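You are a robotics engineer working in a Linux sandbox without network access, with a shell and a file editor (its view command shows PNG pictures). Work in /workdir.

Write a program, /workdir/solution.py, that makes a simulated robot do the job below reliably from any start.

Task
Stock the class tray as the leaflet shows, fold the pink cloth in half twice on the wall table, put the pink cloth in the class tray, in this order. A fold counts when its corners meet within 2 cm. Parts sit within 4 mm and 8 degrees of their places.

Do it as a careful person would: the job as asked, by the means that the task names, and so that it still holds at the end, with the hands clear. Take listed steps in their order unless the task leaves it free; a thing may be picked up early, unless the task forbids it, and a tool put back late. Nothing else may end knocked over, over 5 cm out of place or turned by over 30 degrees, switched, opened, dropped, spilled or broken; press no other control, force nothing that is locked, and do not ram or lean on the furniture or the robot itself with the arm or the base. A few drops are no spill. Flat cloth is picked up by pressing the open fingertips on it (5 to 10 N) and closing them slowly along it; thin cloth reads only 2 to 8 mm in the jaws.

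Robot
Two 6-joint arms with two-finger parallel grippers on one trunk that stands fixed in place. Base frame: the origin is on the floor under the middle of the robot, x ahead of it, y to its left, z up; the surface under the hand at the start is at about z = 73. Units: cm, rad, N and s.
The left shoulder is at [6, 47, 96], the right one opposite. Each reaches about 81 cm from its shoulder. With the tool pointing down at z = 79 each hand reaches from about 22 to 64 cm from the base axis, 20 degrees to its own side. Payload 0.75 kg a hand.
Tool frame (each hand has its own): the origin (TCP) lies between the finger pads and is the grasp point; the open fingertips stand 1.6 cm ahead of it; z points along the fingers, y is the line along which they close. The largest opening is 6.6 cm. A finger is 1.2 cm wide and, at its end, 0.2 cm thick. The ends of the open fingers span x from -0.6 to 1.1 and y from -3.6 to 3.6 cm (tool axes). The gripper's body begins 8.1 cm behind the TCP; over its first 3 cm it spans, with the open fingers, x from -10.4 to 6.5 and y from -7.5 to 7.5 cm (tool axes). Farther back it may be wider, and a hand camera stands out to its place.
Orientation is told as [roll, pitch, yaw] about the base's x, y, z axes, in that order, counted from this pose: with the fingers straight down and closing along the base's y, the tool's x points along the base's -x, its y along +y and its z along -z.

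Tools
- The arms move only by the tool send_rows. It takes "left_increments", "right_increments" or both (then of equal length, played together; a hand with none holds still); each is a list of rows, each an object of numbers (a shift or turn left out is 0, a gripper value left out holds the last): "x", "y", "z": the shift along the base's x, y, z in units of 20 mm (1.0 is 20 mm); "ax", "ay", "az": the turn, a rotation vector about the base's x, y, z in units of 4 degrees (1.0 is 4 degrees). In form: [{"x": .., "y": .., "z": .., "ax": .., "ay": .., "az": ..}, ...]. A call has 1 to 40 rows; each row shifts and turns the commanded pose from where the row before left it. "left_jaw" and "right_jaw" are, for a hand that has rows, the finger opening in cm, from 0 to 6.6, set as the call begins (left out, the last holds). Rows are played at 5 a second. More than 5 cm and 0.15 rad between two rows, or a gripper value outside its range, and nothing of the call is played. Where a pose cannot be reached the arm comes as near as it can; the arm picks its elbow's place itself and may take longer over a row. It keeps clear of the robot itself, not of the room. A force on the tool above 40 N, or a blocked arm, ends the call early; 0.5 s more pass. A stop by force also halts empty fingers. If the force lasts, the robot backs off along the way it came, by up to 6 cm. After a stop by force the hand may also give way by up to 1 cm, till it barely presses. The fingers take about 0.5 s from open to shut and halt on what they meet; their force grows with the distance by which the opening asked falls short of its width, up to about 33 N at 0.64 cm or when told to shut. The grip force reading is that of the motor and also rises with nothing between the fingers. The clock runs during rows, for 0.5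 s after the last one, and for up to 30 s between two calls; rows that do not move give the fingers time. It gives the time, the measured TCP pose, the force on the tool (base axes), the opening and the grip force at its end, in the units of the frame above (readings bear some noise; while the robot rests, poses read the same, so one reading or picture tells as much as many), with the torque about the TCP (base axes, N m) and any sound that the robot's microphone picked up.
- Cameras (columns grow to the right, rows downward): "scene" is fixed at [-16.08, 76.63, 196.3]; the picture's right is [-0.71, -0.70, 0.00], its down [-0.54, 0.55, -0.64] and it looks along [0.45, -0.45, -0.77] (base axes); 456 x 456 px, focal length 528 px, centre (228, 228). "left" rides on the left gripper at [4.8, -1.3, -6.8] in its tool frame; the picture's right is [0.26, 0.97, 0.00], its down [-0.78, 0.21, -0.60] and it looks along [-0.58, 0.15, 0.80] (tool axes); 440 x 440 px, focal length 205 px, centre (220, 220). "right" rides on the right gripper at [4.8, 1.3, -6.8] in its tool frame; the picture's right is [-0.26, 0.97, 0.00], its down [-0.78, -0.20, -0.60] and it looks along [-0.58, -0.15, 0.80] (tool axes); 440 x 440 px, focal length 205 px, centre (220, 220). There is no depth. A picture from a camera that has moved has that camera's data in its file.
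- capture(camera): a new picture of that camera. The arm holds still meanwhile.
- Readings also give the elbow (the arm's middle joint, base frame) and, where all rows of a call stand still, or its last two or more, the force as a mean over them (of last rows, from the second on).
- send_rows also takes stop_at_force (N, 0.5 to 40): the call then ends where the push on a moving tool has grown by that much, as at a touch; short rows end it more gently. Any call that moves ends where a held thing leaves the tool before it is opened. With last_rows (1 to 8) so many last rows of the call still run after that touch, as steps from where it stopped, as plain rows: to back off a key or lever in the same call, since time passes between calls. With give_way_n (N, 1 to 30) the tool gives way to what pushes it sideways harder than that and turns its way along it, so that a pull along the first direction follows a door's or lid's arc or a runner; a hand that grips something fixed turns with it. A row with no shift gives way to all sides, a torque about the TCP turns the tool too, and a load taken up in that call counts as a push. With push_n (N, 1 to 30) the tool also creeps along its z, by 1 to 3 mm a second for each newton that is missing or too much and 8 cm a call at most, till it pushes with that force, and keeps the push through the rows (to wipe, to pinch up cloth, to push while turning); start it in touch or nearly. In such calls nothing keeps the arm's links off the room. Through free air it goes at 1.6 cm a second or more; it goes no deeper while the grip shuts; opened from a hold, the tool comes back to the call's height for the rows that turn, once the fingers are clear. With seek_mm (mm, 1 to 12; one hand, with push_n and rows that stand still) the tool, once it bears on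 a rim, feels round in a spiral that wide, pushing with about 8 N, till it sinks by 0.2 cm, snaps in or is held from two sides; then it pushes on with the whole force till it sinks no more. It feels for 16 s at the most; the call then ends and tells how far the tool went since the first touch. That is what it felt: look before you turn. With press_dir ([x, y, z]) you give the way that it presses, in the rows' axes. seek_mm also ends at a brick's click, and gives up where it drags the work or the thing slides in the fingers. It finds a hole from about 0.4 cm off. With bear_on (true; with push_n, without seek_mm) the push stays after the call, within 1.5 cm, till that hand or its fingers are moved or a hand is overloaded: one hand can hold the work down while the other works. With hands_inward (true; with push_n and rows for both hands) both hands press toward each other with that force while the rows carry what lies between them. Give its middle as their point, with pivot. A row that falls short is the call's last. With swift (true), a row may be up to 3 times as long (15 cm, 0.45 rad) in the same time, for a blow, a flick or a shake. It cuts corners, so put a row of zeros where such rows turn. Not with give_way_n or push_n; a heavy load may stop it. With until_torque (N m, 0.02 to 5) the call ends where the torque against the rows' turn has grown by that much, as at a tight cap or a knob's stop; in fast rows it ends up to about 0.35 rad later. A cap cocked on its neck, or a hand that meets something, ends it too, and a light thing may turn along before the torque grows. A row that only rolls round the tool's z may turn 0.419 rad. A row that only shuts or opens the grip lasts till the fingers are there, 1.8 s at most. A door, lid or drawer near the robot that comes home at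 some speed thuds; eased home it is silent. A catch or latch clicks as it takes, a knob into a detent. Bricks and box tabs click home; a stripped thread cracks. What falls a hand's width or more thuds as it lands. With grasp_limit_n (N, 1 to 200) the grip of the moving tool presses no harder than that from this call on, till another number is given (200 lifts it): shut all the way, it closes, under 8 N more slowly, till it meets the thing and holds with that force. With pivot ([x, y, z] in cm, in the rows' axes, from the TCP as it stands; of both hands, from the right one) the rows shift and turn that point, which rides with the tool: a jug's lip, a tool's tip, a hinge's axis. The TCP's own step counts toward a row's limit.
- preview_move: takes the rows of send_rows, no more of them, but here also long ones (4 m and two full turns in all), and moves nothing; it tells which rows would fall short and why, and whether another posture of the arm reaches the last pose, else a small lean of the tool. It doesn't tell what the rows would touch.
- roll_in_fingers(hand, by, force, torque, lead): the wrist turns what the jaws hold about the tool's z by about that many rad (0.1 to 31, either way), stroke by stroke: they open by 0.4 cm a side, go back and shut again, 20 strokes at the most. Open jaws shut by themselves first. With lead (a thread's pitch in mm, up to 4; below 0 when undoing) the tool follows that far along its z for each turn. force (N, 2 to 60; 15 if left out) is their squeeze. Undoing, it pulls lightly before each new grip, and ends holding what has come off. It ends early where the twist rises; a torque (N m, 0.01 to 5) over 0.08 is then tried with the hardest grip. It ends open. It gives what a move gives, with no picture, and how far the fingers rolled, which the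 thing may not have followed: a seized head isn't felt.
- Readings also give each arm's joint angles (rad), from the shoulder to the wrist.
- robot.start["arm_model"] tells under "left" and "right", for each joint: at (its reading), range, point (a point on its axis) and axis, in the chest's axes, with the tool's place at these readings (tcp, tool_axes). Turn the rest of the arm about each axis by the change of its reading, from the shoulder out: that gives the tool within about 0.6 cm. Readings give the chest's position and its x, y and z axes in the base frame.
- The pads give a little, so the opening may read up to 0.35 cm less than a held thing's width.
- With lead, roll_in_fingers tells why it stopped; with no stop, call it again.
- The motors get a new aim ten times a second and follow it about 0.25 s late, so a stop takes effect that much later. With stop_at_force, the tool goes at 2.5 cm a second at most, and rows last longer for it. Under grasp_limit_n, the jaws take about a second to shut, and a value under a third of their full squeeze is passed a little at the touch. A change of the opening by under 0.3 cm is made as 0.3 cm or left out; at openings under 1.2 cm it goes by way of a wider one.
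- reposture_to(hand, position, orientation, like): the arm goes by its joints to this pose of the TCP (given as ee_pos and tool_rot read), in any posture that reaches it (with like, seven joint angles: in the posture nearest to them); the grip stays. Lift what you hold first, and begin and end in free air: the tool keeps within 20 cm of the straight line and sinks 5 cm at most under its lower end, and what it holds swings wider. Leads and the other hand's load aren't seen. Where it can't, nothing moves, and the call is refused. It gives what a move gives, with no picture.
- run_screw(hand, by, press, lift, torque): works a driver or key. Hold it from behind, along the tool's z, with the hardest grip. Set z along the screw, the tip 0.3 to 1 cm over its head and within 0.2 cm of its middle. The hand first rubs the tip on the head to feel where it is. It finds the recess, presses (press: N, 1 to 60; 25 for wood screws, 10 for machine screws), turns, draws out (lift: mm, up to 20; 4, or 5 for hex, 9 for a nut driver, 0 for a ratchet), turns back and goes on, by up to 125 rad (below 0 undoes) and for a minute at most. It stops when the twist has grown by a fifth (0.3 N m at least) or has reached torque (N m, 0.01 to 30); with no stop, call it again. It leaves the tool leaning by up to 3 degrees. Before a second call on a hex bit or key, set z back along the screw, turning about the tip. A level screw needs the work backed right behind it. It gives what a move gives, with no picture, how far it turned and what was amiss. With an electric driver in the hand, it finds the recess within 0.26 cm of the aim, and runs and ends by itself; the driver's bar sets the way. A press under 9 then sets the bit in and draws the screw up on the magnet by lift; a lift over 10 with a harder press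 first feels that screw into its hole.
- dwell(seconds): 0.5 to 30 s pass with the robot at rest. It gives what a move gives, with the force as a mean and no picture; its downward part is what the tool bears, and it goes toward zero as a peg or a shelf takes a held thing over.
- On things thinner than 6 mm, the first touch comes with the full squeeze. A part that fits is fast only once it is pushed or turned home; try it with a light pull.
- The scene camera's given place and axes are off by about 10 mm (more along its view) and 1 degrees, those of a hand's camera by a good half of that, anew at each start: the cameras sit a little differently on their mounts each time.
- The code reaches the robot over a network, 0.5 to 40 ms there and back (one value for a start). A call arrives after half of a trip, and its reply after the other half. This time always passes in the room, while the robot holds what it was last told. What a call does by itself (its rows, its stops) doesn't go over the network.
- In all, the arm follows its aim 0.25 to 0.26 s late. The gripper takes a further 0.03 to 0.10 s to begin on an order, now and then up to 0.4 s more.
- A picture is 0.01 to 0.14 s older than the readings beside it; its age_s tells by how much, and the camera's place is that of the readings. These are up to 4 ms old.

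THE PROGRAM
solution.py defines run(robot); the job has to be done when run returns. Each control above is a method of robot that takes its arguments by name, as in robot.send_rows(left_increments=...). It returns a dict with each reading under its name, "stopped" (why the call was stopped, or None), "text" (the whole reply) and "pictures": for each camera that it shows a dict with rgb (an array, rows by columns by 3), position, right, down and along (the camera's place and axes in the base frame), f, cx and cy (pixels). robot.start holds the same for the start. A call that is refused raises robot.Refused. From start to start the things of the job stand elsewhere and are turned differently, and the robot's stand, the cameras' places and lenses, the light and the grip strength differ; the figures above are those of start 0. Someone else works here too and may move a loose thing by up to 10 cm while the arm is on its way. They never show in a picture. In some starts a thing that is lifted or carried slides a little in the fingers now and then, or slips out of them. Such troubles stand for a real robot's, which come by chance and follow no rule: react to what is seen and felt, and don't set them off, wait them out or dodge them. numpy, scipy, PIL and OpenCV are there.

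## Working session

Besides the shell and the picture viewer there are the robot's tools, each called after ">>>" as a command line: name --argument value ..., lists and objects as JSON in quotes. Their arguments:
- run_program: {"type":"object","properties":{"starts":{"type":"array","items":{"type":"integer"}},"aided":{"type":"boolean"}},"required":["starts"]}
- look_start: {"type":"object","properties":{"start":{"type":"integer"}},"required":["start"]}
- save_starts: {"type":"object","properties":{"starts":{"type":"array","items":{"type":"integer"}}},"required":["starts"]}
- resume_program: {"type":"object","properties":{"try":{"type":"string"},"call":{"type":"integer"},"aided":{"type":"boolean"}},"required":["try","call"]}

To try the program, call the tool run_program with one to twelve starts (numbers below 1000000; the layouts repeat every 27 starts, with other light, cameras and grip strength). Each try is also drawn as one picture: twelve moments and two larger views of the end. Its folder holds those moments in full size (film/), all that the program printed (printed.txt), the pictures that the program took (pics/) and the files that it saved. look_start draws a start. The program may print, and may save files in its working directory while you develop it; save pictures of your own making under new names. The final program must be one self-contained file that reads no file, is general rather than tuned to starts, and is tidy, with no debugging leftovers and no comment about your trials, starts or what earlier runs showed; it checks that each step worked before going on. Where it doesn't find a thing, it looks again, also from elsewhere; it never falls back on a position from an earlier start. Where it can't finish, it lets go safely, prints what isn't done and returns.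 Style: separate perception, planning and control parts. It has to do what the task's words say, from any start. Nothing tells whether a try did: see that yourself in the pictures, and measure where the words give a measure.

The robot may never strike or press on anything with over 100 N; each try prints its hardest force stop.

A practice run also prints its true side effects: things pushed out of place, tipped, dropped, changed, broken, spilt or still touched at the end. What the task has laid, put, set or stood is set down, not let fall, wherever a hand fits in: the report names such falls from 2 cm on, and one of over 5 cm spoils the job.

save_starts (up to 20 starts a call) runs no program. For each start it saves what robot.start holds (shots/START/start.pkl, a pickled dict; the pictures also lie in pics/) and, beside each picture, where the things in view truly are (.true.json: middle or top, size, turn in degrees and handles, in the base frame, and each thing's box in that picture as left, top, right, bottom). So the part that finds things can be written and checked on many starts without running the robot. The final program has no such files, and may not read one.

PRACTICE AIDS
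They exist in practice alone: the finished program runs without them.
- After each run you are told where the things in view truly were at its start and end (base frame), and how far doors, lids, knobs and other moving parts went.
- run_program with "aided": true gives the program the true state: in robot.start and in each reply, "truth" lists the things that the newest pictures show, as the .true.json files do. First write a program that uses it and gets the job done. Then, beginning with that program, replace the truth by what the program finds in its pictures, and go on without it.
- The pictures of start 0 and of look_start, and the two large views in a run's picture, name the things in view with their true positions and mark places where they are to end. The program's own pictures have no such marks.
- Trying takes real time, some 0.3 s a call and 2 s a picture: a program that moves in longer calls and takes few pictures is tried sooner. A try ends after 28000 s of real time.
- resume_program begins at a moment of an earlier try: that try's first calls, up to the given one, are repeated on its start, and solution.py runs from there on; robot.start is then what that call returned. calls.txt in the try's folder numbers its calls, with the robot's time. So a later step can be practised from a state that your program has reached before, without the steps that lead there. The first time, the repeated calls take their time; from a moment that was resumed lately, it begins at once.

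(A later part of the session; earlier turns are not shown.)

```bash
cd /workdir && cat src/q_stock.py && cat build.py && cat exp/dbg.py exp/s2.py
```

```text
# ======================================================================================
# The job: stocking the tray
# ======================================================================================

DIP_JOINTS = [WAIST, SHOULDER, WRIST]
SEARCH_PATTERN = [(0, 0), (0, 0), (-0.15, 0), (0.15, 0), (0, 0.15), (0, -0.15), (0, 0), (-0.25, 0), (0.25, 0)]


class Stocker:
    """Brings the parts to the tray; the left hand sets each down for the right one in the middle of the table."""

    def __init__(self, station):
        self.station, self.room = station, station.room
        self.left, self.right = station.arms
        self.last_seen = None

    def stock(self, part):
        self.last_seen, troubles = None, []
        for _ in range(14):
            if part.colour not in self.room.parts:
                self.station.look_for(part, self.last_seen)
            try:
                if self.advance(self.room.parts[part.colour]):
                    return
            except Trouble as trouble:
                say('TROUBLE', G['r'].n, part, trouble)  #D
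                troubles.append(str(trouble))
                self.room.parts.pop(part.colour, None)
                self.station.let_go()
                if len(troubles) > 5:
                    break
        raise Trouble(troubles[-1] if troubles else f"the {part} could not be stood up")

    def advance(self, part):
        """Take the part one step nearer to its place; true once it sits there."""
        room, self.last_seen = self.room, part.centre
        if room.is_seated(part):
            room.stocked.append(room.parts.pop(part.colour))
            return True
        if part.upright:
            grasp = plan_carry(self.right.kinematics, room, part, [(0, room.seated(part))], release_heights(part))
            if grasp.pose:
                held = self.pick(self.right, part, grasp)
                return held is not None and self.insert(held)
        goals = self.relay(part)
        arm, grasp = min(((arm, plan_carry(arm.kinematics, room, part, goals)) for arm in self.station.arms),
                         key=lambda choice: choice[1].cost)
        if grasp.pose is None:
            raise Trouble(f"no hand can get at the {part}")
        held = self.pick(arm, part, grasp)
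        if held:
            self.put_down(arm, goals)
        return False

    def relay(self, part):
        """Spools catch in cloth, so they go beside it; tubes and pots go on it, where they cannot roll."""
        if part.kind is SPOOL:
            return relay_goals(part, bare_spot(self.room)[0])
        return relay_goals(part, relay_spot(self.room, [arm.kinematics.shoulder for arm in self.station.arms], part))

    def sight(self, arm, part, radius):
        view = arm.look()
        seen = refit_part(part, view, radius)
        dbg(arm, 'sight', seen or part)  #D
        if seen is None:
            raise Trouble(f"the {part} is not where it was")
        return seen if seen.upright else with_cap_found(seen, [view])

    def pick(self, arm, part, grasp):
        """Take a part and lift it a little; gives it in the tool's frame, or None if the grasp needs new thought."""
        say('pick', arm.side, part, part.centre, part.axis, desc(grasp))  #D
        self.station.travel(arm, grasp.pose.shifted(-5 * grasp.pose.R[:, 2]), jaw=6.6)
        seen = self.sight(arm, part, 3.0)
        if norm(seen.centre - part.centre) > 1.2 or seen.axis @ part.axis < 0.95:
            self.room.parts[part.colour] = seen
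            return None
        pose = grasp.pose.shifted(seen.centre - part.centre)
        arm.move(raised(pose), pose.shifted(3.0 * UP), step=2.0, jaw=grasp.opening)
        seen = self.sight(arm, seen, 1.5)
        pose = grasp.pose.turned(np.cross(part.axis, seen.axis) * (not part.upright), part.centre).shifted(seen.centre - part.centre)
        arm.move(pose.shifted(0.15 * UP), step=1.2)
        for _ in range(2):
            if norm(arm.pose(PAD) - pose(PAD)) > 0.18:
                arm.nudge(PAD, pose(PAD))
        say('  at', arm.pose.p - pose.p)  #D
        arm.jaws(0.0, 6, grasp_limit_n=7)
        arm.jaws(0.0, grasp_limit_n=200)
        say('  width', arm.width, arm.reply[arm.side + '_gripper_force'], arm.pose.p - pose.p)  #D
        held = seen.moved(arm.pose.inverse())
        if not (self.holds(arm, part) and arm.move(arm.pose.shifted(2 * UP), step=1.0)):
            raise Trouble(f"the fingers did not get hold of the {part}")
        arm.load = replace(held, centre=held.centre * [1, 0, 1], axis=unit(held.axis * [1, 0, 1]))
        del self.room.parts[part.colour]
        return arm.load

    @staticmethod
    def holds(arm, part):
        return abs(arm.width - 2 * part.kind.radius + 0.2) < 0.45

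    def carry(self, arm, pose):
        try:
            self.station.travel(arm, pose, arm.load)
        finally:
            self.last_seen = arm.pose.p

    def feel(self, arm, screens=()):
        """Look at the held part, except where things may hide it; gives the view."""
        if not self.holds(arm, arm.load):
            raise Trouble(f"the {arm.load} slipped out of the fingers")
        view = arm.look()
        found = refit_held(arm.load, view.without(screens))
        dbg(arm, 'held', found.moved(view.tool), norm(found.centre - arm.load.centre), found.centre)  #D
        if found.fit > 0.35:
            arm.load = found
        return view

    def put_down(self, arm, goals):
        """Set the held part down without pressing on it."""
        for _ in range(3):
            release = plan_release(arm.kinematics, self.room, arm.load, goals)
            if release.pose is None:
                raise Trouble(f"the {arm.load} cannot be set down as it is held")
            goal = arm.load.moved(release.pose)
            self.carry(arm, release.pose)
            arm.move(release.pose.shifted(2.5 * UP), step=2.0)
            self.feel(arm)
            pose = min(holding_poses(arm.load, goal), key=lambda pose: pose.gap(release.pose)[1])
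            if pose.gap(release.pose)[1] < 0.15:
                break
        arm.move(pose.shifted(0.9 * UP), step=1.0)
        middle = arm.load.centre
        for _ in range(3):
            above = (arm.pose(middle) - goal.centre)[2]
            if above > 0.35:
                arm.nudge(middle, arm.pose(middle) - (above - 0.2) * UP)
        say('  down', arm.pose.p - pose.p, arm.force)  #D
        self.room.parts[goal.colour] = replace(goal, centre=arm.pose(middle) - (arm.pose(middle) - goal.centre) * UP)
        self.station.release(arm, release.opening)

    def refit_tray(self, view, stock, reaches):
        """False if the tray is not where it was."""
        tray = fit_tray(self.room.tray, stock, view.without(self.room.parts.values()), reaches)
        if tray.fit > 0.4:
            self.room.tray = tray
        dbgtray(self.right, tray)  #D
        return tray.fit > 0.4

    def survey(self, reaches=(10, 6, 4, 3, 2, 2), screens=()):
        """Look at the part in the right hand and at the tray behind it."""
        view = self.feel(self.right, screens)
        return self.refit_tray(view.without([self.right.load.moved(view.tool)]), self.room.stocked, reaches)

    def insert(self, part):
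        """Bring the held part into its place; true if it is seen to sit there."""
        arm, room = self.right, self.room
        for aside in SEARCH_PATTERN:
            release = self.hover(part)
            if release.pose is None:
                break
            if self.line_up(aside) and self.dip():
                self.lower(part.place[2] + max((release.pose(arm.load.foot) - room.seated(part).foot)[2], 0.25))
                self.station.release(arm, release.opening)
                return self.check_seat(part)
        self.put_down(arm, self.relay(part))
        return False

    def foot_miss(self):
        """Where the held part's foot is, from the middle of its mouth, in the tray's axes."""
        return self.room.tray.pose.local(self.right.pose(self.right.load.foot)) - mouth_of(self.right.load)

    def lean(self):
        return norm(np.cross(self.right.pose.R @ self.right.load.axis, self.room.tray.pose.R[:, 2]))

    def hover(self, part):
        """Hold the part upright just above its mouth, in a way that will let the fingers go; gives that release."""
        arm, room, height = self.right, self.room, 0.9
        for _ in range(8):
            release = plan_release(arm.kinematics, room, arm.load, [(0, room.seated(part))], release_heights(part), arm.pose)
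            miss = self.foot_miss()
            say('  hover', part, miss, 'lean', degrees(self.lean()), desc(release))  #D
            if release.pose is None:
                break
            turn = arm.pose.gap(release.pose)[1]
            if norm(miss[:2]) < 0.8 and 0.4 < miss[2] < 1.6 and self.lean() < 0.045 and turn < 0.2:
                return release
            if miss[2] < 0.4 and norm(miss[:2]) < 3:
                arm.move(arm.pose.shifted((1.4 - miss[2]) * UP), step=1.0)
            if norm(miss[:2]) > 3 or turn > 0.3:
                self.carry(arm, release.pose)
                if not self.survey((20, 14, 10, 8, 6, 4, 3, 2, 2)):
                    self.station.look_for_tray(arm.load)
            else:
                pose = release.pose.shifted(room.tray.pose(mouth_of(part) + height * UP) - release.pose(arm.load.foot))
                arm.move(pose.shifted(0.8 * UP), pose, step=1.5)
                self.survey()
                height += np.clip(0.9 - self.foot_miss()[2], -0.3, 0.7)
        return Move()

    def line_up(self, aside):
        """Shift the part until a turn of the shoulder alone would lead its foot into the mouth."""
        arm = self.right
        for _ in range(4):
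            for attempt in range(4):
                if self.foot_miss()[2] < 0.15 or self.lean() > 0.075:
                    return False
                turns = arm.turns_to(arm.load.foot, self.room.tray.pose(mouth_of(arm.load) + [*aside, 0]), DIP_JOINTS)
                turns[SHOULDER] = 0.0
                off = norm(arm.kinematics.forward(arm.q + arm.offsets + turns)(arm.load.foot) - arm.pose(arm.load.foot))
                say('    off', off)  #D
                if off < (0.06 if attempt else 0.1):
                    break
                arm.turn(turns)
            if attempt == 0:
                break
            self.survey()
        return True

    def dip(self):
        """Lower the lined-up part; true if its foot is seen to have entered the mouth."""
        arm, part, tray = self.right, self.right.load, self.room.tray.pose
        slant = arm.turns_to(part.foot, tray(mouth_of(part) - 0.4 * UP), DIP_JOINTS) * np.eye(6)[SHOULDER]
        onward = arm.turns_to(part.foot, arm.pose(part.foot) - 0.55 * UP, DIP_JOINTS)
        arm.turn(slant / 3, slant * 2 / 3, slant, slant, slant + onward, free=False)
        say('  dipped', self.foot_miss(), arm.force)  #D
        if self.foot_miss()[2] > 0.15 or -0.6 < self.foot_miss()[2] < -0.2:
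            arm.turn(onward, 1.5 * onward, free=False)
        cup = replace(part, centre=tray(mouth_of(part) + (0.2 - part.kind.half) * UP), axis=tray.R[:, 2])
        self.survey(screens=[] if part.kind is SPOOL else [cup])
        miss = self.foot_miss()
        say('  PECK', part.kind.name, miss, 'IN' if miss[2] < -0.4 and norm(miss[:2]) < 0.55 else 'blocked', arm.force)  #D
        return miss[2] < -0.4 and norm(miss[:2]) < 0.55

    def lower(self, level):
        """Slide the part down its hole or peg until its foot is at this level of the tray."""
        arm, tray = self.right, self.room.tray.pose
        now = arm.load.moved(arm.pose)
        start = arm.pose.turned(np.cross(now.axis, tray.R[:, 2]), now.foot).shifted(tray(np.r_[now.place[:2], level]) - now.foot)
        for _ in range(6):
            height = tray.local(arm.pose(arm.load.foot))[2]
            if height < level + 0.25:
                return
            arm.move(start.shifted(max(height - 2.0 - level, 0) * tray.R[:, 2]), step=0.7)
            say('  lower', tray.local(arm.pose(arm.load.foot)) - [*arm.load.place[:2], level], arm.force)  #D
            if tray.local(arm.pose(arm.load.foot))[2] > height - 0.1:
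                return

    def check_seat(self, part):
        room, view = self.room, self.right.look()
        G['part'] = room.seated(part); G['t'] = None  #D
        self.refit_tray(view.without([room.seated(part)]), room.stocked, (12, 8, 6, 4, 3, 2, 2))
        seen = fit_part(room.seated(part), [view], [8, 8, 8, 40, 40, 40], (4, 3, 2, 2))
        dbg(self.right, 'seated', seen, room.tray.pose.local(seen.foot) - part.place, part_quality(seen, [view]));dbgtray(self.right, room.tray)  #D
        if part_quality(seen, [view]) < 0.15 or not room.is_seated(seen):
            raise Trouble(f"the {part} did not go home")
        room.stocked.append(part)
        return True


import sys,glob
parts=sorted(glob.glob('/workdir/src/[a-w]_*.py'))
txt=''.join(open(p).read() for p in parts)
open('/workdir/lib.py','w').write(txt)
for e in sys.argv[1:]: txt+=open(e).read()
open('/workdir/solution.py','w').write(txt.rstrip()+'\n')

# undefined-name check
import symtable, builtins
_src=open('solution.py').read();_t=symtable.symtable(_src,'solution.py','exec')
_def={s.get_name() for s in _t.get_symbols() if s.is_assigned() or s.is_imported() or s.is_namespace()}|set(dir(builtins))
_used=set()
def _walk(t):
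    for s in t.get_symbols():
        if s.is_referenced() and (s.is_global() or t is _t):
            _used.add(s.get_name())
            if s.get_name() not in _def: print('UNDEFINED',s.get_name(),'in',t.get_name())
    for c in t.get_children(): _walk(c)
_walk(_t)
if '-u' in sys.argv or len(sys.argv)==1: print('unused:',sorted(_def-set(dir(builtins))-_used))
import pickle,os,time
np.set_printoptions(precision=2,suppress=True,linewidth=170)
OUT=open('out.txt','w');G={}
def say(*a): print(*[f'{x:.2f}' if isinstance(x,float) else x for x in a],file=OUT,flush=True)
class Rec:
    def __init__(s,robot): s.r=robot; s.start=robot.start; s.Refused=robot.Refused; s.truth=robot.start.get('truth'); s.n=0; G['r']=s; s.t=0
    def __getattr__(s,name):
        def call(**k):
            if s.n>G.get('limit',900): raise RuntimeError('call limit')
            r=getattr(s.r,name)(**k); s.n+=1
            if name=='capture': s.truth=r.get('truth')
            else:
                s.t=r.get('t',s.t)
                if r.get('stopped'): say('STOP',s.n,r['stopped'][:200])
            return r
        return call
_look=Arm.look
def look(s):
    G['v']=v=_look(s);G['im']=None;return v
Arm.look=look
def canvas():
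    if G.get('im') is None: G['im']=cv2.resize(np.clip(G['v'].rgb,0,255).astype(np.uint8)[...,::-1],None,fx=2,fy=2,interpolation=cv2.INTER_CUBIC)
    return G['im']
def dots(pts,col):
    v=G['v'];u=v.project(pts);im=canvas()
    for p in u[v.sees(u)]: cv2.circle(im,tuple(np.round((p*2+.5)*4).astype(int).tolist()),5,col,-1,cv2.LINE_AA,2)
    cv2.imwrite(f"d{G['r'].n:04d}.jpg",im[::-1,::-1],[cv2.IMWRITE_JPEG_QUALITY,92])
def truth(name): return [t for t in G['r'].truth or [] if name in t['name']]
def dbg(arm,tag,part,*more):
    v=G['v'];G['part']=part
    pickle.dump(dict(rgb=v.rgb.astype(np.float16),cam=(v.camera.p,v.camera.R),tool=(v.tool.p,v.tool.R),free=v.free,f=v.f,part=part and (part.colour,part.centre,part.axis),tag=tag,truth=G['r'].truth),open(f"v{G['r'].n:04d}.pkl",'wb'))
    if part is None: return dots(np.array([[0,0,300.]]),(0,0,0))
    dots(part_outline(part,v.camera.p)[0],(0,255,0))
    t=G['t']=min(truth(part.kind.name),key=lambda t:norm(t['centre']-part.centre),default=None)
    say(' ',G['r'].n,tag,part.centre,f'fit {part.fit:.2f}',*more,*(('t-e',t['centre']-part.centre,t['tilt']) if t else ()))
def dbgtray(arm,tray):
    dots(tray.pose(tray.edges(tray.pose.local(G['v'].camera.p),G['room'].stocked)[0]),(0,0,255))
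    T=[t for t in truth('class tray') if 'centre' in t]
    if T and G.get('t'):
        P=Pose([*T[0]['centre'][:2],73],rot_z(radians(T[0]['yaw']+90)))
        say('    REL',G['part'].kind.name,P.local(G['t']['centre'])-tray.pose.local(G['part'].centre),T[0]['centre'][:2],T[0]['yaw'],f'{tray.fit:.2f}')
def desc(m):
    if m.pose is None: return 'NONE'
    z=m.pose.R[:,2];return f"cost {m.cost:.1f} lean {degrees(acos(-z[2])):.0f} az {degrees(bearing(z)):.0f} open {m.opening:.1f}"
def run(robot):
    robot=Rec(robot);t0=time.time()
    try: go(robot)
    except Exception:
        import traceback;say(traceback.format_exc()[-700:])
    say('end',robot.n,robot.t,time.time()-t0,time.process_time())
def own():
    t=truth('cloth');return np.array(t[0]['own_corners']) if t else None
def fm(c): return ' | '.join(' '.join(f'{v:.1f}' for v in p) for p in c)+f" spread {norm(c[:,None]-c,axis=2).max():.1f}"
def tcloth(): return None if own() is None else fm(own())
def dbgcloth(tag,c):
    ok=~np.isnan(c).any(1);dots(np.vstack([edge_points([G['v']])[0],[[0,0,300.]]]),(255,0,0))
    if ok.sum()>1: dots(np.vstack([np.linspace(a,b,30) for a,b in zip(c[ok],np.roll(c[ok],1,0))]),(0,255,0))
    say(' ',G['r'].n,tag,c[:,:2].ravel(),'T',tcloth())
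def shot(tag,arm,O,goal=None):
    arm.look();dbg(None,tag,None);c=own();say('P',G['r'].n,tag,'' if c is None else fm(c-O),arm.width,'tip',arm.pose(TIP)-O,*(('miss',arm.pose.p-goal.p) if goal else ()))

def keep(st,*more):
    r=st.robot
    st.robot=st.left.robot=st.right.robot=None
    import types,sys
    m=sys.modules.setdefault(Station.__module__,types.ModuleType(Station.__module__));m.__dict__.update({k:v for k,v in globals().items() if isinstance(v,type)})
    pickle.dump((st,more),open(f'state{r.n}.pkl','wb'));say('KEPT',r.n)
    st.robot=st.left.robot=st.right.robot=r
def restore(robot,src,again=False):
    import glob,types,sys
    m=sys.modules.setdefault(Station.__module__,types.ModuleType(Station.__module__));m.__dict__.update({k:v for k,v in globals().items() if isinstance(v,type)})
    no=os.getcwd().split('start')[-1];f=sorted(glob.glob(f'/workdir/runs/{src}_start{no}/state*.pkl'))[-1]
    st,more=pickle.load(open(f,'rb'));st.robot=st.left.robot=st.right.robot=robot;robot.n=int(f.split('state')[-1][:-4]);G['room']=st.room
    if again:
        robot.n=0
        for a in st.arms: a.take(robot.start);a.guess_aim(0.5)
    return st,*more
def go(robot):
    no=int(os.getcwd().split('start')[-1])
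    st=Station(robot);st.get_to_know_room();G['room']=r=st.room
    say('room',robot.n,r.low,r.tray and r.tray.fit,len(r.parts),np.degrees(st.left.offsets),np.degrees(st.right.offsets))
    S=Stocker(st);F=Folder(st);P=leaflet_parts()
    F.clear_front_strip()
    if no<270:
        for p in P:
            try: S.stock(p);say('DONE',p,robot.n,robot.t,tcloth())
            except Trouble as t: say('FAILED',p,t);return
    c=F.fold();say('DONE fold',robot.n)
    keep(st,F,c)
    F.stow(c);say('DONE stow',robot.n)
    st.let_go()
```

```bash
cd /workdir && cat src/p_job.py src/a_head.py && cat t22.py t49.py
```

```text
# ======================================================================================
# The job: getting to know the room
# ======================================================================================

# Looks for the left hand: x, y, z, then turn from the radial direction, lean and roll in degrees.
CLOTH_LOOKS = [(32, 14, 100, 0, 0, 20), (36, 4, 102, 0, 10, 55), (42, -2, 100, 0, 25, 20), (45, 0, 96, 35, 25, -35),
               (40, 8, 90, -30, 10, 70), (38, 12, 90, 0, -10, -20), (28, 20, 88, 0, 25, 0)]
PART_LOOKS = [(35, 30, 95, 15, -15, 0), (35, 48, 95, -17, -15, 0), (44, 54, 94, -25, -20, 0), (44, 39, 94, -3, -20, 0),
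              (44, 24, 94, 16, -20, 0), (54, 24, 94, 10, -5, 0), (54, 39, 94, -5, -5, 0), (54, 54, 94, -23, -5, 0),
              (60, 50, 92, -18, 10, 0), (60, 34, 92, -2, 10, 0)]
TRAY_LOOKS = [(36, 32, 100, 0, 0, 15), (48, 32, 98, 0, -10, 25)]
LOOK_CHANGES = [(0, 0, 0, 0, 0, 0), (-2, 4, 3, 0, -5, -20), (-1, -2, 2, 0, 5, 20)]
PARKING = (36, 42, 98, 0, 0, 0)


def look_pose(arm, x, y, z, turn, lean, roll):
    """A pose given for the left hand; the right one takes its mirror image."""
    side = -arm.kinematics.sign
    place = np.array([x, side * y, z])
    azimuth = bearing(place - arm.kinematics.shoulder) + side * radians(turn)
    return Pose(place, tool_axes(azimuth, radians(lean), side * radians(roll)))


class Station:
    """The two arms and what they know of the room."""

    def __init__(self, robot):
        self.robot = robot
        self.left, self.right = self.arms = Arm(robot, "left"), Arm(robot, "right")
        self.left.other, self.right.other = self.right, self.left
        self.room = None

    def travel(self, arm, goal, load=None, jaw=None):
        """Go through free air to above the goal, once the other hand is out of the way."""
        other = arm.other
        if norm(other.pose.p - goal.p) < 33 and other.pose.p[1] * other.kinematics.sign > -25:
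            self.park(other)
        self.go(arm, goal, load, jaw)

    def go(self, arm, goal, load=None, jaw=None):
        if jaw is not None and raised(arm.pose).p[2] > arm.pose.p[2] + 0.5:
            arm.move(raised(arm.pose))
        if arm.q[WRIST] < 0.08:
            self.unfold_wrist(arm)
        route = plan_route(arm.kinematics, self.room, arm.pose, goal, load) if self.room else [goal]
        if not arm.move(*route, step=3.5 if load else 4.5, jaw=jaw):
            raise Trouble(f"the {arm.side} hand was stopped on its way")
        if norm(arm.pose.p - route[-1].p) > 2.0:
            say('  SHORT', arm.side, arm.pose.p - route[-1].p, arm.q)  #D
            arm.move(route[-1])
        arm.renew_aim()

    @staticmethod
    def unfold_wrist(arm):
        """Bend the wrist back to its usual side, high above the table."""
        q = arm.kinematics.inverse(arm.pose.shifted(8 * UP))
        arm.move(arm.pose.shifted(8 * UP))
        say('  UNFOLD', arm.side, arm.q)  #D
        arm.jump(arm.kinematics.forward(np.r_[q[:3], 0.0, 0.6, 0.0]))

    def park(self, arm):
        self.travel(arm, look_pose(arm, *PARKING))

    def release(self, arm, opening):
        arm.jaws(opening, 3)
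        arm.load = None
        arm.move(raised(arm.pose), step=2.0)

    def let_go(self):
        """Empty both hands and lift them clear; a part that is still held is first lowered onto what is below it."""
        for arm in self.arms:
            if arm.load and arm.width > 1.0:
                drop = distances(self.room.floors(), arm.load.moved(arm.pose).hull()).min()
                arm.move(arm.pose.shifted(-max(drop - 0.3, 0) * UP), step=1.0, stop_at_force=20)
            if arm.width < 6.0 or raised(arm.pose).p[2] > arm.pose.p[2] + 0.5:
                self.release(arm, min(arm.width + 2.0, 6.6))

    def looks(self, arm, places, load=None):
        views = []
        for place in places:
            self.travel(arm, look_pose(arm, *place), load, None if load else 6.6)
            view = arm.look()
            views.append(view.without([load.moved(view.tool)]) if load else view)
        return views

    def calibrate(self):
        """Find the hand cameras' mounts and the arms' joint offsets from the sight of the open cloth; gives both hands' views."""
        shots, trouble = {arm: [] for arm in self.arms}, None
        for change in LOOK_CHANGES:
            for arm in self.arms:
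                for place in CLOTH_LOOKS:
                    self.travel(arm, look_pose(arm, *np.add(place, change)), jaw=6.6)
                    shots[arm].append((arm.picture(), arm.read, arm.q))
                self.park(arm)
            try:
                offsets, views = find_all_offsets([arm.camera for arm in self.arms], shots.values(), [arm.width for arm in self.arms])
            except Trouble as cause:
                trouble = cause
                continue
            self.left.offsets, self.right.offsets = offsets
            return views
        raise trouble

    def get_to_know_room(self):
        for arm in self.arms:
            arm.jump(look_pose(arm, *PARKING))
        left_views, right_views = self.calibrate()
        cloth_views, part_views = left_views + right_views, self.looks(self.left, PART_LOOKS) + left_views
        low, high = find_table(part_views + right_views, find_cloth(cloth_views))
        self.room = Room(low, high, find_board(part_views, low, high), find_leaflet(cloth_views + part_views[:7], low, high))
        self.look_for_tray()
        self.note_cloth(cloth_views)
        self.search(leaflet_parts(), part_views, low + [0, 55, 0], high)

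    def note_cloth(self, views):
        """Note where the open cloth lies; false if its four edges are not seen."""
        corners = find_cloth(views)
        say('  cloth', corners[:, :2].ravel(), tcloth())  #D
        if np.isnan(corners).any():
            return False
        self.room.cloth, self.room.spots = corners, flat_spots(views, corners)
        return True

    def look_for_cloth(self):
        views = []
        for places in (CLOTH_LOOKS[:2], CLOTH_LOOKS[2:5]):
            for arm in self.arms[::-1]:
                views += self.looks(arm, places)
            if self.note_cloth(views):
                return
        raise Trouble("the cloth is not lying open on the table")

    def search(self, parts, views, low, high):
        low, high = np.maximum(low, self.room.low) - 1, np.minimum(high, self.room.high) + 1
        floors = (TABLE_Z, TABLE_Z + BOARD_TOP)
        maps = {kind: likely_places(views, kind, low, high, floors) for kind in {part.kind for part in parts}}
        for part in parts:
            found = find_part(part, maps[part.kind], views)
            if found:
                self.room.parts[part.colour] = found

    def look_for(self, part, near):
        """Search round the place where a part was last, then all over the table."""
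        room = self.room
        points = [room.low + [x, y, 0] for y in (85, 60, 40, 15) for x in (12, 34)]
        if near is not None:
            points = [near] + sorted(points, key=lambda point: norm(point - near))
        for point in points:
            arm, views = min(self.arms, key=lambda arm: norm(arm.kinematics.shoulder - point)), []
            for pose in looks_round(arm.kinematics, room, point):
                self.travel(arm, pose, jaw=6.6)
                views.append(arm.look())
                dbg(arm, 'search', None)  #D
            if views:
                self.search([part], views, point - 17, point + 17)
            say('  searched', part, point, room.parts.get(part.colour) and room.parts[part.colour].centre)  #D
            if part.colour in room.parts:
                return
        raise Trouble(f"the {part} is nowhere to be seen")

    def look_for_tray(self, load=None):
        views = self.looks(self.right, TRAY_LOOKS, load)
        tray = find_tray(views, self.room.stocked, self.room.low, self.room.high)
        if tray is None:
            raise Trouble("the tray is nowhere to be seen")
        self.room.tray = tray
"""Stock the class tray as the leaflet shows, fold the pink cloth twice and lay it in the tray.

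Units are cm and rad in the robot's base frame. The file has five parts: geometry, perception,
planning, control and the job itself.
"""
from collections import namedtuple
from contextlib import suppress
from copy import copy
from dataclasses import dataclass, field, replace
from functools import lru_cache
from itertools import product
from math import acos, atan2, ceil, cos, degrees, hypot, pi, radians, sin

import cv2
import numpy as np
from numpy.linalg import norm
from scipy.ndimage import map_coordinates
from scipy.optimize import least_squares, linear_sum_assignment
from scipy.spatial.transform import Rotation

TABLE_Z = 73.0
UP = np.array([0.0, 0.0, 1.0])
PAD = np.array([0.29, 0.0, 0.9])  # the middle of the finger pads in the tool's frame
TIP = np.array([0.29, 0.0, 1.6])  # the point between the fingertips


class Trouble(Exception):
    """A step did not work."""


# ======================================================================================
# Geometry
# ======================================================================================

def rot(vector):
    return cv2.Rodrigues(np.asarray(vector, float))[0]


def rot_vector(matrix):
    return Rotation.from_matrix(matrix).as_rotvec()


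def rot_y(angle):
    return np.array([[cos(angle), 0, sin(angle)], [0, 1, 0], [-sin(angle), 0, cos(angle)]])


def rot_z(angle):
    return np.array([[cos(angle), -sin(angle), 0], [sin(angle), cos(angle), 0], [0, 0, 1]])


def unit(vectors):
    return vectors / np.maximum(norm(vectors, axis=-1, keepdims=True), 1e-9)


def wrap(angle):
    return (angle + pi) % (2 * pi) - pi


def heading(angle):
    return np.array([cos(angle), sin(angle), 0.0])


def bearing(vector):
    return atan2(vector[1], vector[0])


def angle_between(a, b):
    return acos(np.clip(unit(a) @ unit(b), -1, 1))


class Pose:
    """A place p with axes R (columns). `a @ b` chains poses, `a(points)` maps points."""

    def __init__(self, p, R=np.eye(3)):
        self.p, self.R = np.array(p, float), np.array(R, float)

    def __matmul__(self, other):
        return Pose(self(other.p), self.R @ other.R)

    def __call__(self, points):
        return np.asarray(points, float) @ self.R.T + self.p

    def local(self, points):
        return (np.asarray(points, float) - self.p) @ self.R

    def inverse(self):
        return Pose(-self.p @ self.R, self.R.T)

    def shifted(self, shift):
        return Pose(self.p + shift, self.R)

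    def turned(self, vector, about=None):
        about = self.p if about is None else about
        turn = rot(vector)
        return Pose(about + turn @ (self.p - about), turn @ self.R)

    def toward(self, other, share):
        turn = rot(rot_vector(other.R @ self.R.T) * share)
        return Pose(self.p + (other.p - self.p) * share, turn @ self.R)

    def gap(self, other):
        return norm(other.p - self.p), norm(rot_vector(other.R @ self.R.T))


def tool_axes(azimuth, lean=0.0, roll=0.0):
    """Fingers down, leaning outward by `lean` toward `azimuth` and rolled about themselves."""
    return rot_z(azimuth) @ rot_y(pi - lean) @ rot_z(-roll)


class Kinematics:
    """One arm: waist, shoulder, elbow and a three-joint wrist."""

    UPPER_ARM, FOREARM, HAND = (5.955, 30.0), 30.0, 19.97
    LOW = np.array([-3.0, -1.78, 0.06, -3.0, -1.8, -3.0])
    HIGH = np.array([3.0, 1.2, 3.07, 3.0, 2.16, 3.0])

    def __init__(self, side):
        self.sign = 1 if side == "right" else -1
        self.shoulder = np.array([6.0, -47.0 * self.sign, 96.0])

    def joints(self, q):
        """The elbow, the wrist and the tool's pose."""
        upper = rot_z(self.sign * q[0]) @ rot_y(q[1])
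        lower = upper @ rot_y(q[2])
        hand = lower @ rot_z(self.sign * q[3]) @ rot_y(q[4]) @ rot_z(self.sign * q[5])
        elbow = self.shoulder + upper @ [self.UPPER_ARM[0], 0, self.UPPER_ARM[1]]
        wrist = elbow + lower[:, 2] * self.FOREARM
        return elbow, wrist, Pose(wrist + hand[:, 2] * self.HAND, hand)

    def forward(self, q):
        return self.joints(q)[2]

    def wrist_range(self, pose):
        return norm(pose.p - self.HAND * pose.R[:, 2] - self.shoulder)

    def inverse(self, pose, near=None):
        """The elbow-up joint angles of a pose; beyond reach, those of the stretched arm."""
        w = pose.p - self.HAND * pose.R[:, 2] - self.shoulder
        upper, bend = hypot(*self.UPPER_ARM), atan2(*self.UPPER_ARM)
        span = np.clip(norm(w), 5.0, upper + self.FOREARM - 1e-3)
        inner = acos((upper ** 2 + span ** 2 - self.FOREARM ** 2) / (2 * upper * span))
        q1 = atan2(hypot(w[0], w[1]), w[2]) - inner - bend
        q2 = acos((span ** 2 - upper ** 2 - self.FOREARM ** 2) / (2 * upper * self.FOREARM)) + bend
        m = (rot_z(bearing(w)) @ rot_y(q1 + q2)).T @ pose.R
        q3, q4, q5 = atan2(m[1, 2], m[0, 2]), acos(np.clip(m[2, 2], -1, 1)), atan2(m[2, 1], -m[2, 0])
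        signs = np.array([self.sign, 1, 1, self.sign, 1, self.sign])
        both = signs * wrap(np.array([[bearing(w), q1, q2, q3, q4, q5],
                                      [bearing(w), q1, q2, q3 + pi, -q4, q5 + pi]]))
        if near is None:
            return both[0]
        return both[np.argmin(norm(both - near, axis=1))]

    def nudge(self, q, point, target, joints):
        """Small turns of three joints that bring a point of the tool to a target; if these can't, the first three."""
        here, turns = self.forward(q)(point), np.zeros(6)
        levers = np.array([(self.forward(q + 1e-4 * joint)(point) - here) / 1e-4 for joint in np.eye(6)])
        if np.linalg.svd(levers[joints])[1][-1] < 6:
            joints = [0, 1, 2]
        for _ in range(2):
            turns[joints] += np.linalg.lstsq(levers[joints].T, target - self.forward(q + turns)(point), rcond=0.03)[0]
        return turns

    def reaches(self, pose, spare=1.0):
        q = self.inverse(pose)
        within = (q > self.LOW).all() and (q < self.HIGH).all()
        return within and self.wrist_range(pose) < hypot(*self.UPPER_ARM) + self.FOREARM - spare

    def weight_torques(self, q):
        """Rough torques (N m) of the arm's own weight about the shoulder and the elbow."""
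        elbow, wrist, tool = self.joints(q)
        out = heading(self.sign * q[0])
        masses = ((0.7 * elbow + 0.3 * self.shoulder, 0.8), (0.35 * elbow + 0.65 * wrist, 0.73),
                  (0.55 * wrist + 0.45 * tool.p, 0.72))
        return np.array([sum(0.0981 * m * (p - joint) @ out for p, m in masses[first:])
                         for first, joint in enumerate((self.shoulder, elbow))])


class Box:
    def __init__(self, pose, low, high):
        self.pose = Pose(pose((np.array(low) + high) / 2), pose.R)
        self.half = (np.array(high) - low) / 2
        self.centre, self.size = self.pose.p, norm(self.half)

    def distance(self, points):
        beyond = abs(self.pose.local(points)) - self.half
        return norm(np.maximum(beyond, 0), axis=-1) + np.minimum(beyond.max(-1), 0)


class Cylinder:
    def __init__(self, base, axis, radius, low, high, bore=-9.0):
        self.centre, self.axis, self.half = base + axis * (low + high) / 2, axis, (high - low) / 2
        self.radius, self.bore, self.size = radius, bore, hypot(radius, self.half)

    def distance(self, points):
        offsets = points - self.centre
        along = offsets @ self.axis
        off_axis = np.sqrt(np.maximum((offsets ** 2).sum(-1) - along ** 2, 0))
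        side, end = np.maximum(off_axis - self.radius, self.bore - off_axis), abs(along) - self.half
        return np.hypot(np.maximum(side, 0), np.maximum(end, 0)) + np.minimum(np.maximum(side, end), 0)


def circle(count):
    angles = np.arange(count) * 2 * pi / count
    return np.c_[np.cos(angles), np.sin(angles), np.zeros(count)]


def across(axis):
    """Two directions square to the axis and to each other."""
    first = unit(np.cross(axis, [1, 0, 0] if abs(axis[0]) < 0.7 else [0, 1, 0]))
    return np.array([first, np.cross(axis, first)])


def inset(points, corners):
    """How far points lie inside the anticlockwise corners."""
    inward = np.cross(UP, unit(np.roll(corners, -1, 0) - corners))
    return ((points[:, None] - corners) * inward).sum(2).min(1)


from lib import *
import json,glob,pickle
np.set_printoptions(precision=1,suppress=True,linewidth=200)
def layout(k):
    T={}
    for f in glob.glob(f'shots/{k}/pics/*.true.json')+glob.glob(f'shots/{k}/*.true.json'):
        d=json.load(open(f))
        for t in (d if isinstance(d,list) else d.get('things',d)):
            T[(t['name'],str(t.get('centre',t.get('top'))))]=t
    return list(T.values())
if __name__=='__main__':
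    for t in layout(0): print({k:v for k,v in t.items() if k!='box'})
from t22 import *
K=Kinematics('right')
def room_of(k):
    T=layout(k);tr=[t for t in T if 'class tray' in t['name'] and 'centre' in t][0]
    r=Room(np.array([27.25,-50,73]),np.array([74.75 if k in(3,6,7,8,11,12,13,19,21,22,25) else 79.75,50,73]),None,None)
    r.tray=Tray(Pose([*tr['centre'][:2],73.3],rot_z(radians(tr['yaw']+90))));r.stocked=leaflet_parts();return r
if __name__=='__main__':
  c=np.array([[36,4,73.1],[53,4,73.1],[53,17.5,73.1],[36,17.5,73.1]])
  for k in range(27):
    r=room_of(k);g=PacketGrip(K,c,62);a,b=g.carry(r.tray)
    end=g.over_tray(r.tray,-5.8,1.1,46,3.0)
    Q=np.array([K.inverse(p) for p in a+b])
    print(k,round(degrees(bearing(r.tray.pose.R[:,0]))),np.array([clearance(p,0,r.obstacles()) for p in b[-4:]]+[clearance(end,3,r.obstacles()),clearance(end.shifted(-5*end.R[:,2]),3,r.obstacles())]),'q4min',Q[:,4].min().round(2),'spare',np.minimum(Q-K.LOW,K.HIGH-Q).min(0),'step',abs(np.diff(Q,axis=0)).max(0),round(end.R[2,2],2))
  print(Q)
```

```bash
cd /workdir && cat src/m_arm.py && sed -n 1,110p src/d_parts.py
```

```text
# ======================================================================================
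# Control
# ======================================================================================

TOOL_DOWN = np.diag([-1.0, 1.0, -1.0])
ROW_SHIFT, ROW_TURN = 2.0, radians(4.0)
WAIST, SHOULDER, ELBOW, WRIST = 0, 1, 2, 4


class Lag:
    """How far each soft joint trails its command, learnt while the arm works."""

    FRICTION = np.radians([0.15, 0.6, 0.3, 0.25, 0.3, 0.3])
    PER_TORQUE = np.radians([0.0, 0.06, 0.04, 0.0, 0.0, 0.0])
    SAG = np.radians([0.0, -0.13, -0.12, 0.0, 0.0, 0.0])

    def __init__(self, kinematics):
        self.kinematics = kinematics
        prior = np.stack([np.zeros(6), self.SAG, self.FRICTION, self.PER_TORQUE], 1)
        self.normal = np.tile(np.diag([0.1, 10.0, 0.5, 30.0]), (6, 1, 1))
        self.moment = np.einsum("jab,jb->ja", self.normal, prior)
        self.weights = prior
        self.recent = np.zeros((2, 6))

    def features(self, q, way):
        load = np.r_[0, self.kinematics.weight_torques(q), 0, 0, 0]
        return np.stack([np.ones(6), load, way, way * abs(load)], 1)

    def expected(self, q, way):
        return (self.features(q, way) * self.weights).sum(1) + (self.recent * [1 - way, 1 + way]).sum(0) / 2

    def learn(self, q, way, lag, moved):
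        x = self.features(q, way) * moved[:, None]
        self.normal += x[:, :, None] * x[:, None, :]
        self.moment += x * lag[:, None]
        self.weights = np.linalg.solve(self.normal, self.moment[..., None])[..., 0]
        self.recent *= ~moved
        self.correct(way * moved, lag - self.expected(q, way))

    def correct(self, way, miss):
        """Allow for what the joints have just fallen short by, until they next turn far."""
        self.recent += 0.55 * np.clip(miss, -0.01, 0.01) * [way < 0, way > 0]


class Arm:
    """Moves one hand to true poses, allowing for joint friction and joint offsets."""

    def __init__(self, robot, side):
        self.robot, self.side = robot, side
        self.kinematics = Kinematics(side)
        self.camera = HandCamera(self.kinematics)
        self.lag = Lag(self.kinematics)
        self.offsets = np.zeros(6)
        self.way, self.turned_at = np.zeros(6), np.zeros(6)
        self.take(robot.start)
        self.aim = self.q.copy()
        self.aim_known = False
        self.load = self.other = None

    def take(self, reply):
        turn = Rotation.from_euler("xyz", reply[self.side + "_tool_rot"]).as_matrix()
        self.read = Pose(reply[self.side + "_ee_pos"], turn @ TOOL_DOWN)
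        self.q = self.kinematics.inverse(self.read, np.delete(reply[self.side + "_joint angles"], 2))
        self.width = reply[self.side + "_width"]
        self.force = np.array(reply[self.side + "_contact_force"])
        self.reply = reply

    @property
    def pose(self):
        return self.kinematics.forward(self.q + self.offsets)

    def angles(self, pose, near=None):
        """The joint readings at which the tool truly has this pose."""
        return self.kinematics.inverse(pose, (self.q if near is None else near) + self.offsets) - self.offsets

    def jump(self, pose):
        """Go to a pose through free air by the joints; the command is exactly known afterwards."""
        q = self.kinematics.inverse(pose) - self.offsets
        self.way = np.sign(q - self.q)
        aim = q + self.lag.expected(q, self.way)
        goal = self.kinematics.forward(aim)
        orientation = Rotation.from_matrix(goal.R @ TOOL_DOWN).as_euler("xyz")
        self.take(self.robot.reposture_to(hand=self.side, position=goal.p.tolist(), orientation=orientation.tolist(),
                                          like=np.insert(aim, 2, 0.0).tolist()))
        self.aim, self.aim_known = aim, True

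    def renew_aim(self):
        """In free air, set a command that was only reckoned."""
        if not self.aim_known and self.q[WRIST] > 0.2:
            with suppress(self.robot.Refused):
                self.jump(self.pose)

    def trace(self, poses, step):
        """Joint angles along straight lines through the poses, easing out at the end."""
        here, q, angles = self.pose, self.q, []
        for pose in poses:
            shift, turn = here.gap(pose)
            count = max(1, ceil(shift / step), ceil(turn / (0.035 * step)))
            for share in np.arange(1, count + 1) / count:
                q = self.angles(here.toward(pose, share), q)
                angles.append(q)
            here = pose
        before = angles[-2] if len(angles) > 1 else self.q
        if abs(q - before).max() > 0.02:
            angles.insert(-1, 0.25 * before + 0.75 * q)
        return angles

    def aims(self, angles, least=radians(0.1)):
        """Commands that lead each joint by its friction in the way that it turns."""
        aims, last, self.turned_at = [], self.q, self.q
        for q in angles:
            turning = abs(q - last) > least
            way = np.where(turning, np.sign(q - last), self.way)
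            self.turned_at = np.where(way != self.way, last, self.turned_at)
            self.way, last = way, np.where(turning, q, last)
            aims.append(q + self.lag.expected(q, self.way))
        return aims

    def rows(self, aims):
        rows, here = [], self.kinematics.forward(self.aim)
        for aim in aims:
            pose = self.kinematics.forward(aim)
            shift, turn = here.gap(pose)
            count = max(1, ceil(shift / 4.8), ceil(turn / 0.145))
            values = np.r_[(pose.p - here.p) / ROW_SHIFT, rot_vector(pose.R @ here.R.T) / ROW_TURN] / count
            rows += [dict(zip(("x", "y", "z", "ax", "ay", "az"), values.tolist()))] * count
            here = pose
        self.aim = aims[-1]
        return rows

    def guess_aim(self, friction=1.0):
        """Reckon the command from the readings after a call has changed it by itself."""
        self.aim = self.q + friction * self.lag.expected(self.q, self.way)
        self.aim_known = False

    def review(self):
        """Learn from the joints that have just slid: their lag if the command is known, else the command."""
        slid = (self.q - self.turned_at) * self.way
        if abs(self.aim - self.q - self.lag.expected(self.q, self.way)).max() > radians(3.0):
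            say('  LOST AIM', self.side, np.degrees(self.aim - self.q), self.q)  #D
            self.guess_aim()
        elif self.aim_known:
            self.lag.learn(self.q, self.way, self.aim - self.q, slid > radians(1.0))
        else:
            self.aim = np.where(slid > radians(0.6), self.q + self.lag.expected(self.q, self.way), self.aim)

    def move(self, *poses, step=3.0, **options):
        return follow({self: self.trace(poses, step)}, **options)

    def can_follow(self, poses):
        """Whether the robot would play this path to its end."""
        rows = copy(self).rows(self.trace(poses, 2.5))
        return "fall short" not in self.robot.preview_move(**{self.side + "_increments": rows[:40]})["text"]

    def turns_to(self, point, target, joints):
        return self.kinematics.nudge(self.q + self.offsets, point, target, joints)

    def turn(self, *turns, free=True):
        """Turn some joints a little from where they are; the others rest in the middle of their friction."""
        angles, self.way = [self.q + turn for turn in turns], np.zeros(6)
        if play({self: self.rows(self.aims(angles, radians(0.025)))}) and free:
            self.lag.correct(self.way, angles[-1] - self.q)

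    def nudge(self, point, target):
        """Correct the place of a point of the tool without the shoulder, which sticks the most."""
        self.turn(self.turns_to(point, target, [WAIST, ELBOW, WRIST]))

    def jaws(self, width, rows=2, **options):
        """Work the fingers while no joint leans on its friction, so that the hand keeps still."""
        self.way = np.zeros(6)
        play({self: self.rows([self.q + self.lag.expected(self.q, self.way)] * rows)}, width, **options)

    def picture(self):
        return self.robot.capture(camera=self.side)["pictures"][self.side]

    def look(self):
        return self.camera.view(self.picture(), self.q, self.offsets, self.width)


def play(rows, jaw=None, **options):
    """Send each arm its rows; false if the robot stopped, which sets both arms' commands to where they are."""
    first_arm, count = next(iter(rows)), max(map(len, rows.values()))
    for first in range(0, count, 40):
        call = {arm.side + "_increments": (own + [{}] * (count - len(own)))[first:first + 40] for arm, own in rows.items()}
        call.update({arm.side + "_jaw": float(jaw) for arm in rows if jaw is not None})
        reply = first_arm.robot.send_rows(**call, **options)
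        for arm in (first_arm, first_arm.other):
            arm.take(reply)
            if reply["stopped"]:
                arm.guess_aim(0.0)
        if reply["stopped"]:
            return False
    return True


def follow(angles, **options):
    """Lead each arm through its list of joint angles."""
    done = play({arm: arm.rows(arm.aims(own)) for arm, own in angles.items()}, **options)
    for arm in angles if done else ():
        arm.review()
    return done


def move_together(arms, paths, **options):
    """Move both hands along paths with equally many close poses."""
    angles = {arm: [arm.q] for arm in arms}
    for arm, path in zip(arms, paths):
        for pose in path:
            angles[arm].append(arm.angles(pose, angles[arm][-1]))
    return follow({arm: own[1:] for arm, own in angles.items()}, **options)


def glide(arms, goals, step=1.5, **options):
    """Move both hands straight to their goals."""
    gaps = np.array([arm.pose.gap(goal) for arm, goal in zip(arms, goals)])
    count = max(2, ceil((gaps / (step, 0.08)).max()))
    shares = np.arange(1, count + 1) / count
    return move_together(arms, [[arm.pose.toward(goal, share) for share in shares] for arm, goal in zip(arms, goals)], **options)


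def press(rows, force, **options):
    """Play rows while the fingertips press on the table; the soft arms would skid outward under a push straight down."""
    play(rows, push_n=force, press_dir=[-0.37, 0, -0.93], **options)
    for arm in rows:
        arm.guess_aim(0.0)


def level_fingertips(arms, force):
    """Tilt the pressing hands in small steps until both fingertips of each bear alike."""
    ways = dict.fromkeys(arms, 0)
    for _ in range(8):
        rows = {}
        for arm in arms:
            closing = arm.pose.R[:, 1]
            tilt = degrees(closing[2]) + 0.1
            way = -np.sign(tilt) * (abs(tilt) > 0.13)
            step = way * radians(0.75 * abs(tilt) + (0.08 if way == ways[arm] else 0.25))
            turn = unit(np.cross(closing, UP)) * step / ROW_TURN
            rows[arm], ways[arm] = [{"ax": turn[0], "ay": turn[1]}, {}], way or ways[arm]
        say('  tilt', [round(degrees(a.pose.R[2, 1]), 2) for a in arms])  #D
        if not any(own[0]["ax"] or own[0]["ay"] for own in rows.values()):
            return
        press(rows, force)


# ======================================================================================
# Perception: spools, tubes and pots
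# ======================================================================================

@dataclass(frozen=True)
class Kind:
    """A round thing: sections (radius, from, to) along its axis, and circles drawn on its faces."""
    name: str
    sections: tuple
    circles: tuple = ()

    @property
    def radius(self):
        return self.sections[-1][0]

    @property
    def half(self):
        return self.sections[-1][2]


SPOOL = Kind("spool", ((2.28, -0.9, 0.9),), (1.105, 0.47))
TUBE = Kind("tube", ((0.77, -3.4, 2.0), (0.873, 2.0, 3.4)))
POT = Kind("pot", ((1.23, -2.1, 0.85), (1.33, 0.85, 2.1)))


@dataclass(eq=False)
class Part:
    """`tone` is brightness against the table, redness and blueness; `place` is the foot's in the tray."""
    colour: str
    kind: Kind
    tone: tuple
    place: tuple
    centre: np.ndarray = None
    axis: np.ndarray = None
    fit: float = 0.0

    def __str__(self):
        return f"{self.colour} {self.kind.name}"

    @property
    def foot(self):
        return self.centre - self.kind.half * self.axis

    @property
    def upright(self):
        return self.axis[2] > 0.8

    def solids(self):
        return [Cylinder(self.centre, self.axis, *section) for section in self.kind.sections]

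    def hull(self, margin=0.0):
        rim = (self.kind.radius + margin) * circle(12)[:, :2] @ across(self.axis)
        return np.vstack([self.centre + rim + end * (self.kind.half + margin) * self.axis for end in (-1, 0, 1)])

    def moved(self, pose):
        return replace(self, centre=pose(self.centre), axis=pose.R @ self.axis)


def leaflet_parts():
    """The parts in the leaflet's order; places are (toward the rack, left, up) from the tray's middle."""
    return [Part("purple", POT, (-0.15, 0.44, 0.73), (14.03, 2.19, 0.5)),
            Part("brown", POT, (-0.5, 0.35, -0.26), (14.03, -2.19, 0.5)),
            Part("green", SPOOL, (-0.45, -0.64, -0.46), (13.54, 7.8, 0.5)),
            Part("white", SPOOL, (0.45, 0.02, 0.02), (13.54, -7.8, 0.5)),
            Part("red", SPOOL, (-0.45, 1.09, 0.13), (13.54, 7.8, 2.3)),
            Part("yellow", SPOOL, (0.0, 0.17, -1.18), (13.54, -7.8, 2.3)),
            Part("grey", SPOOL, (0.05, 0.0, 0.07), (13.54, 7.8, 4.1)),
            Part("black", TUBE, (-1.0, 0.0, 0.07), (8.26, 6.9, 0.5)),
            Part("orange", TUBE, (-0.1, 0.53, -0.75), (8.26, 2.3, 0.5)),
            Part("cream", TUBE, (0.4, 0.05, -0.13), (8.26, -2.3, 0.5)),
            Part("pink", TUBE, (0.3, 0.46, 0.26), (8.26, -6.9, 0.5))]


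def tones(rgb):
    logs = np.log(rgb + np.float32(6))
    return np.stack([logs.mean(-1), *chroma(rgb)], -1)


class TopView:
    """Views merged on one level as if seen from above; only what lies on that level comes out sharp."""

    CELL = 0.2

    def __init__(self, views, low, high, z):
        xs, ys = (np.arange(a, b, self.CELL) for a, b in zip(low[:2], high[:2]))
        self.points = np.stack([*np.meshgrid(xs, ys, indexing="ij"), np.full((len(xs), len(ys)), z)], -1)
        layers = []
        for view in views:
            pixels, distance = view.project(self.points), norm(self.points - view.camera.p, axis=2)
            seen = view.sees(pixels) & (distance < 55) & (view.camera.p[2] - z > 0.35 * distance)
            layers.append(np.where(seen[..., None], tones(view.sample(pixels)), np.float32(np.inf)))
        layers = np.array(layers)
        self.count = np.isfinite(layers[..., 0]).sum(0)
        rough = self.median(layers)
        for layer in layers:
            seen = np.isfinite(layer[..., 0])
            if seen.sum() > 100:
                layer[..., 0] -= np.median(layer[seen, 0] - rough[seen, 0])
        self.tones = self.median(layers)
        self.tones[..., 0] -= np.median(self.tones[self.count > 0, 0]) if self.count.any() else 0

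    def median(self, layers):
        ordered, count = np.sort(layers, 0), np.maximum(self.count, 1)[None, ..., None]
        both = np.take_along_axis(ordered, (count - 1) // 2, 0) + np.take_along_axis(ordered, count // 2, 0)
        return np.where(self.count[..., None] > 0, both[0] / 2, np.float32(0))

    def around(self, offsets):
        """The tones at these offsets from every cell."""
        rows, columns = self.count.shape
        padded = np.pad(self.tones, ((25, 25), (25, 25), (0, 0)), "edge")
```

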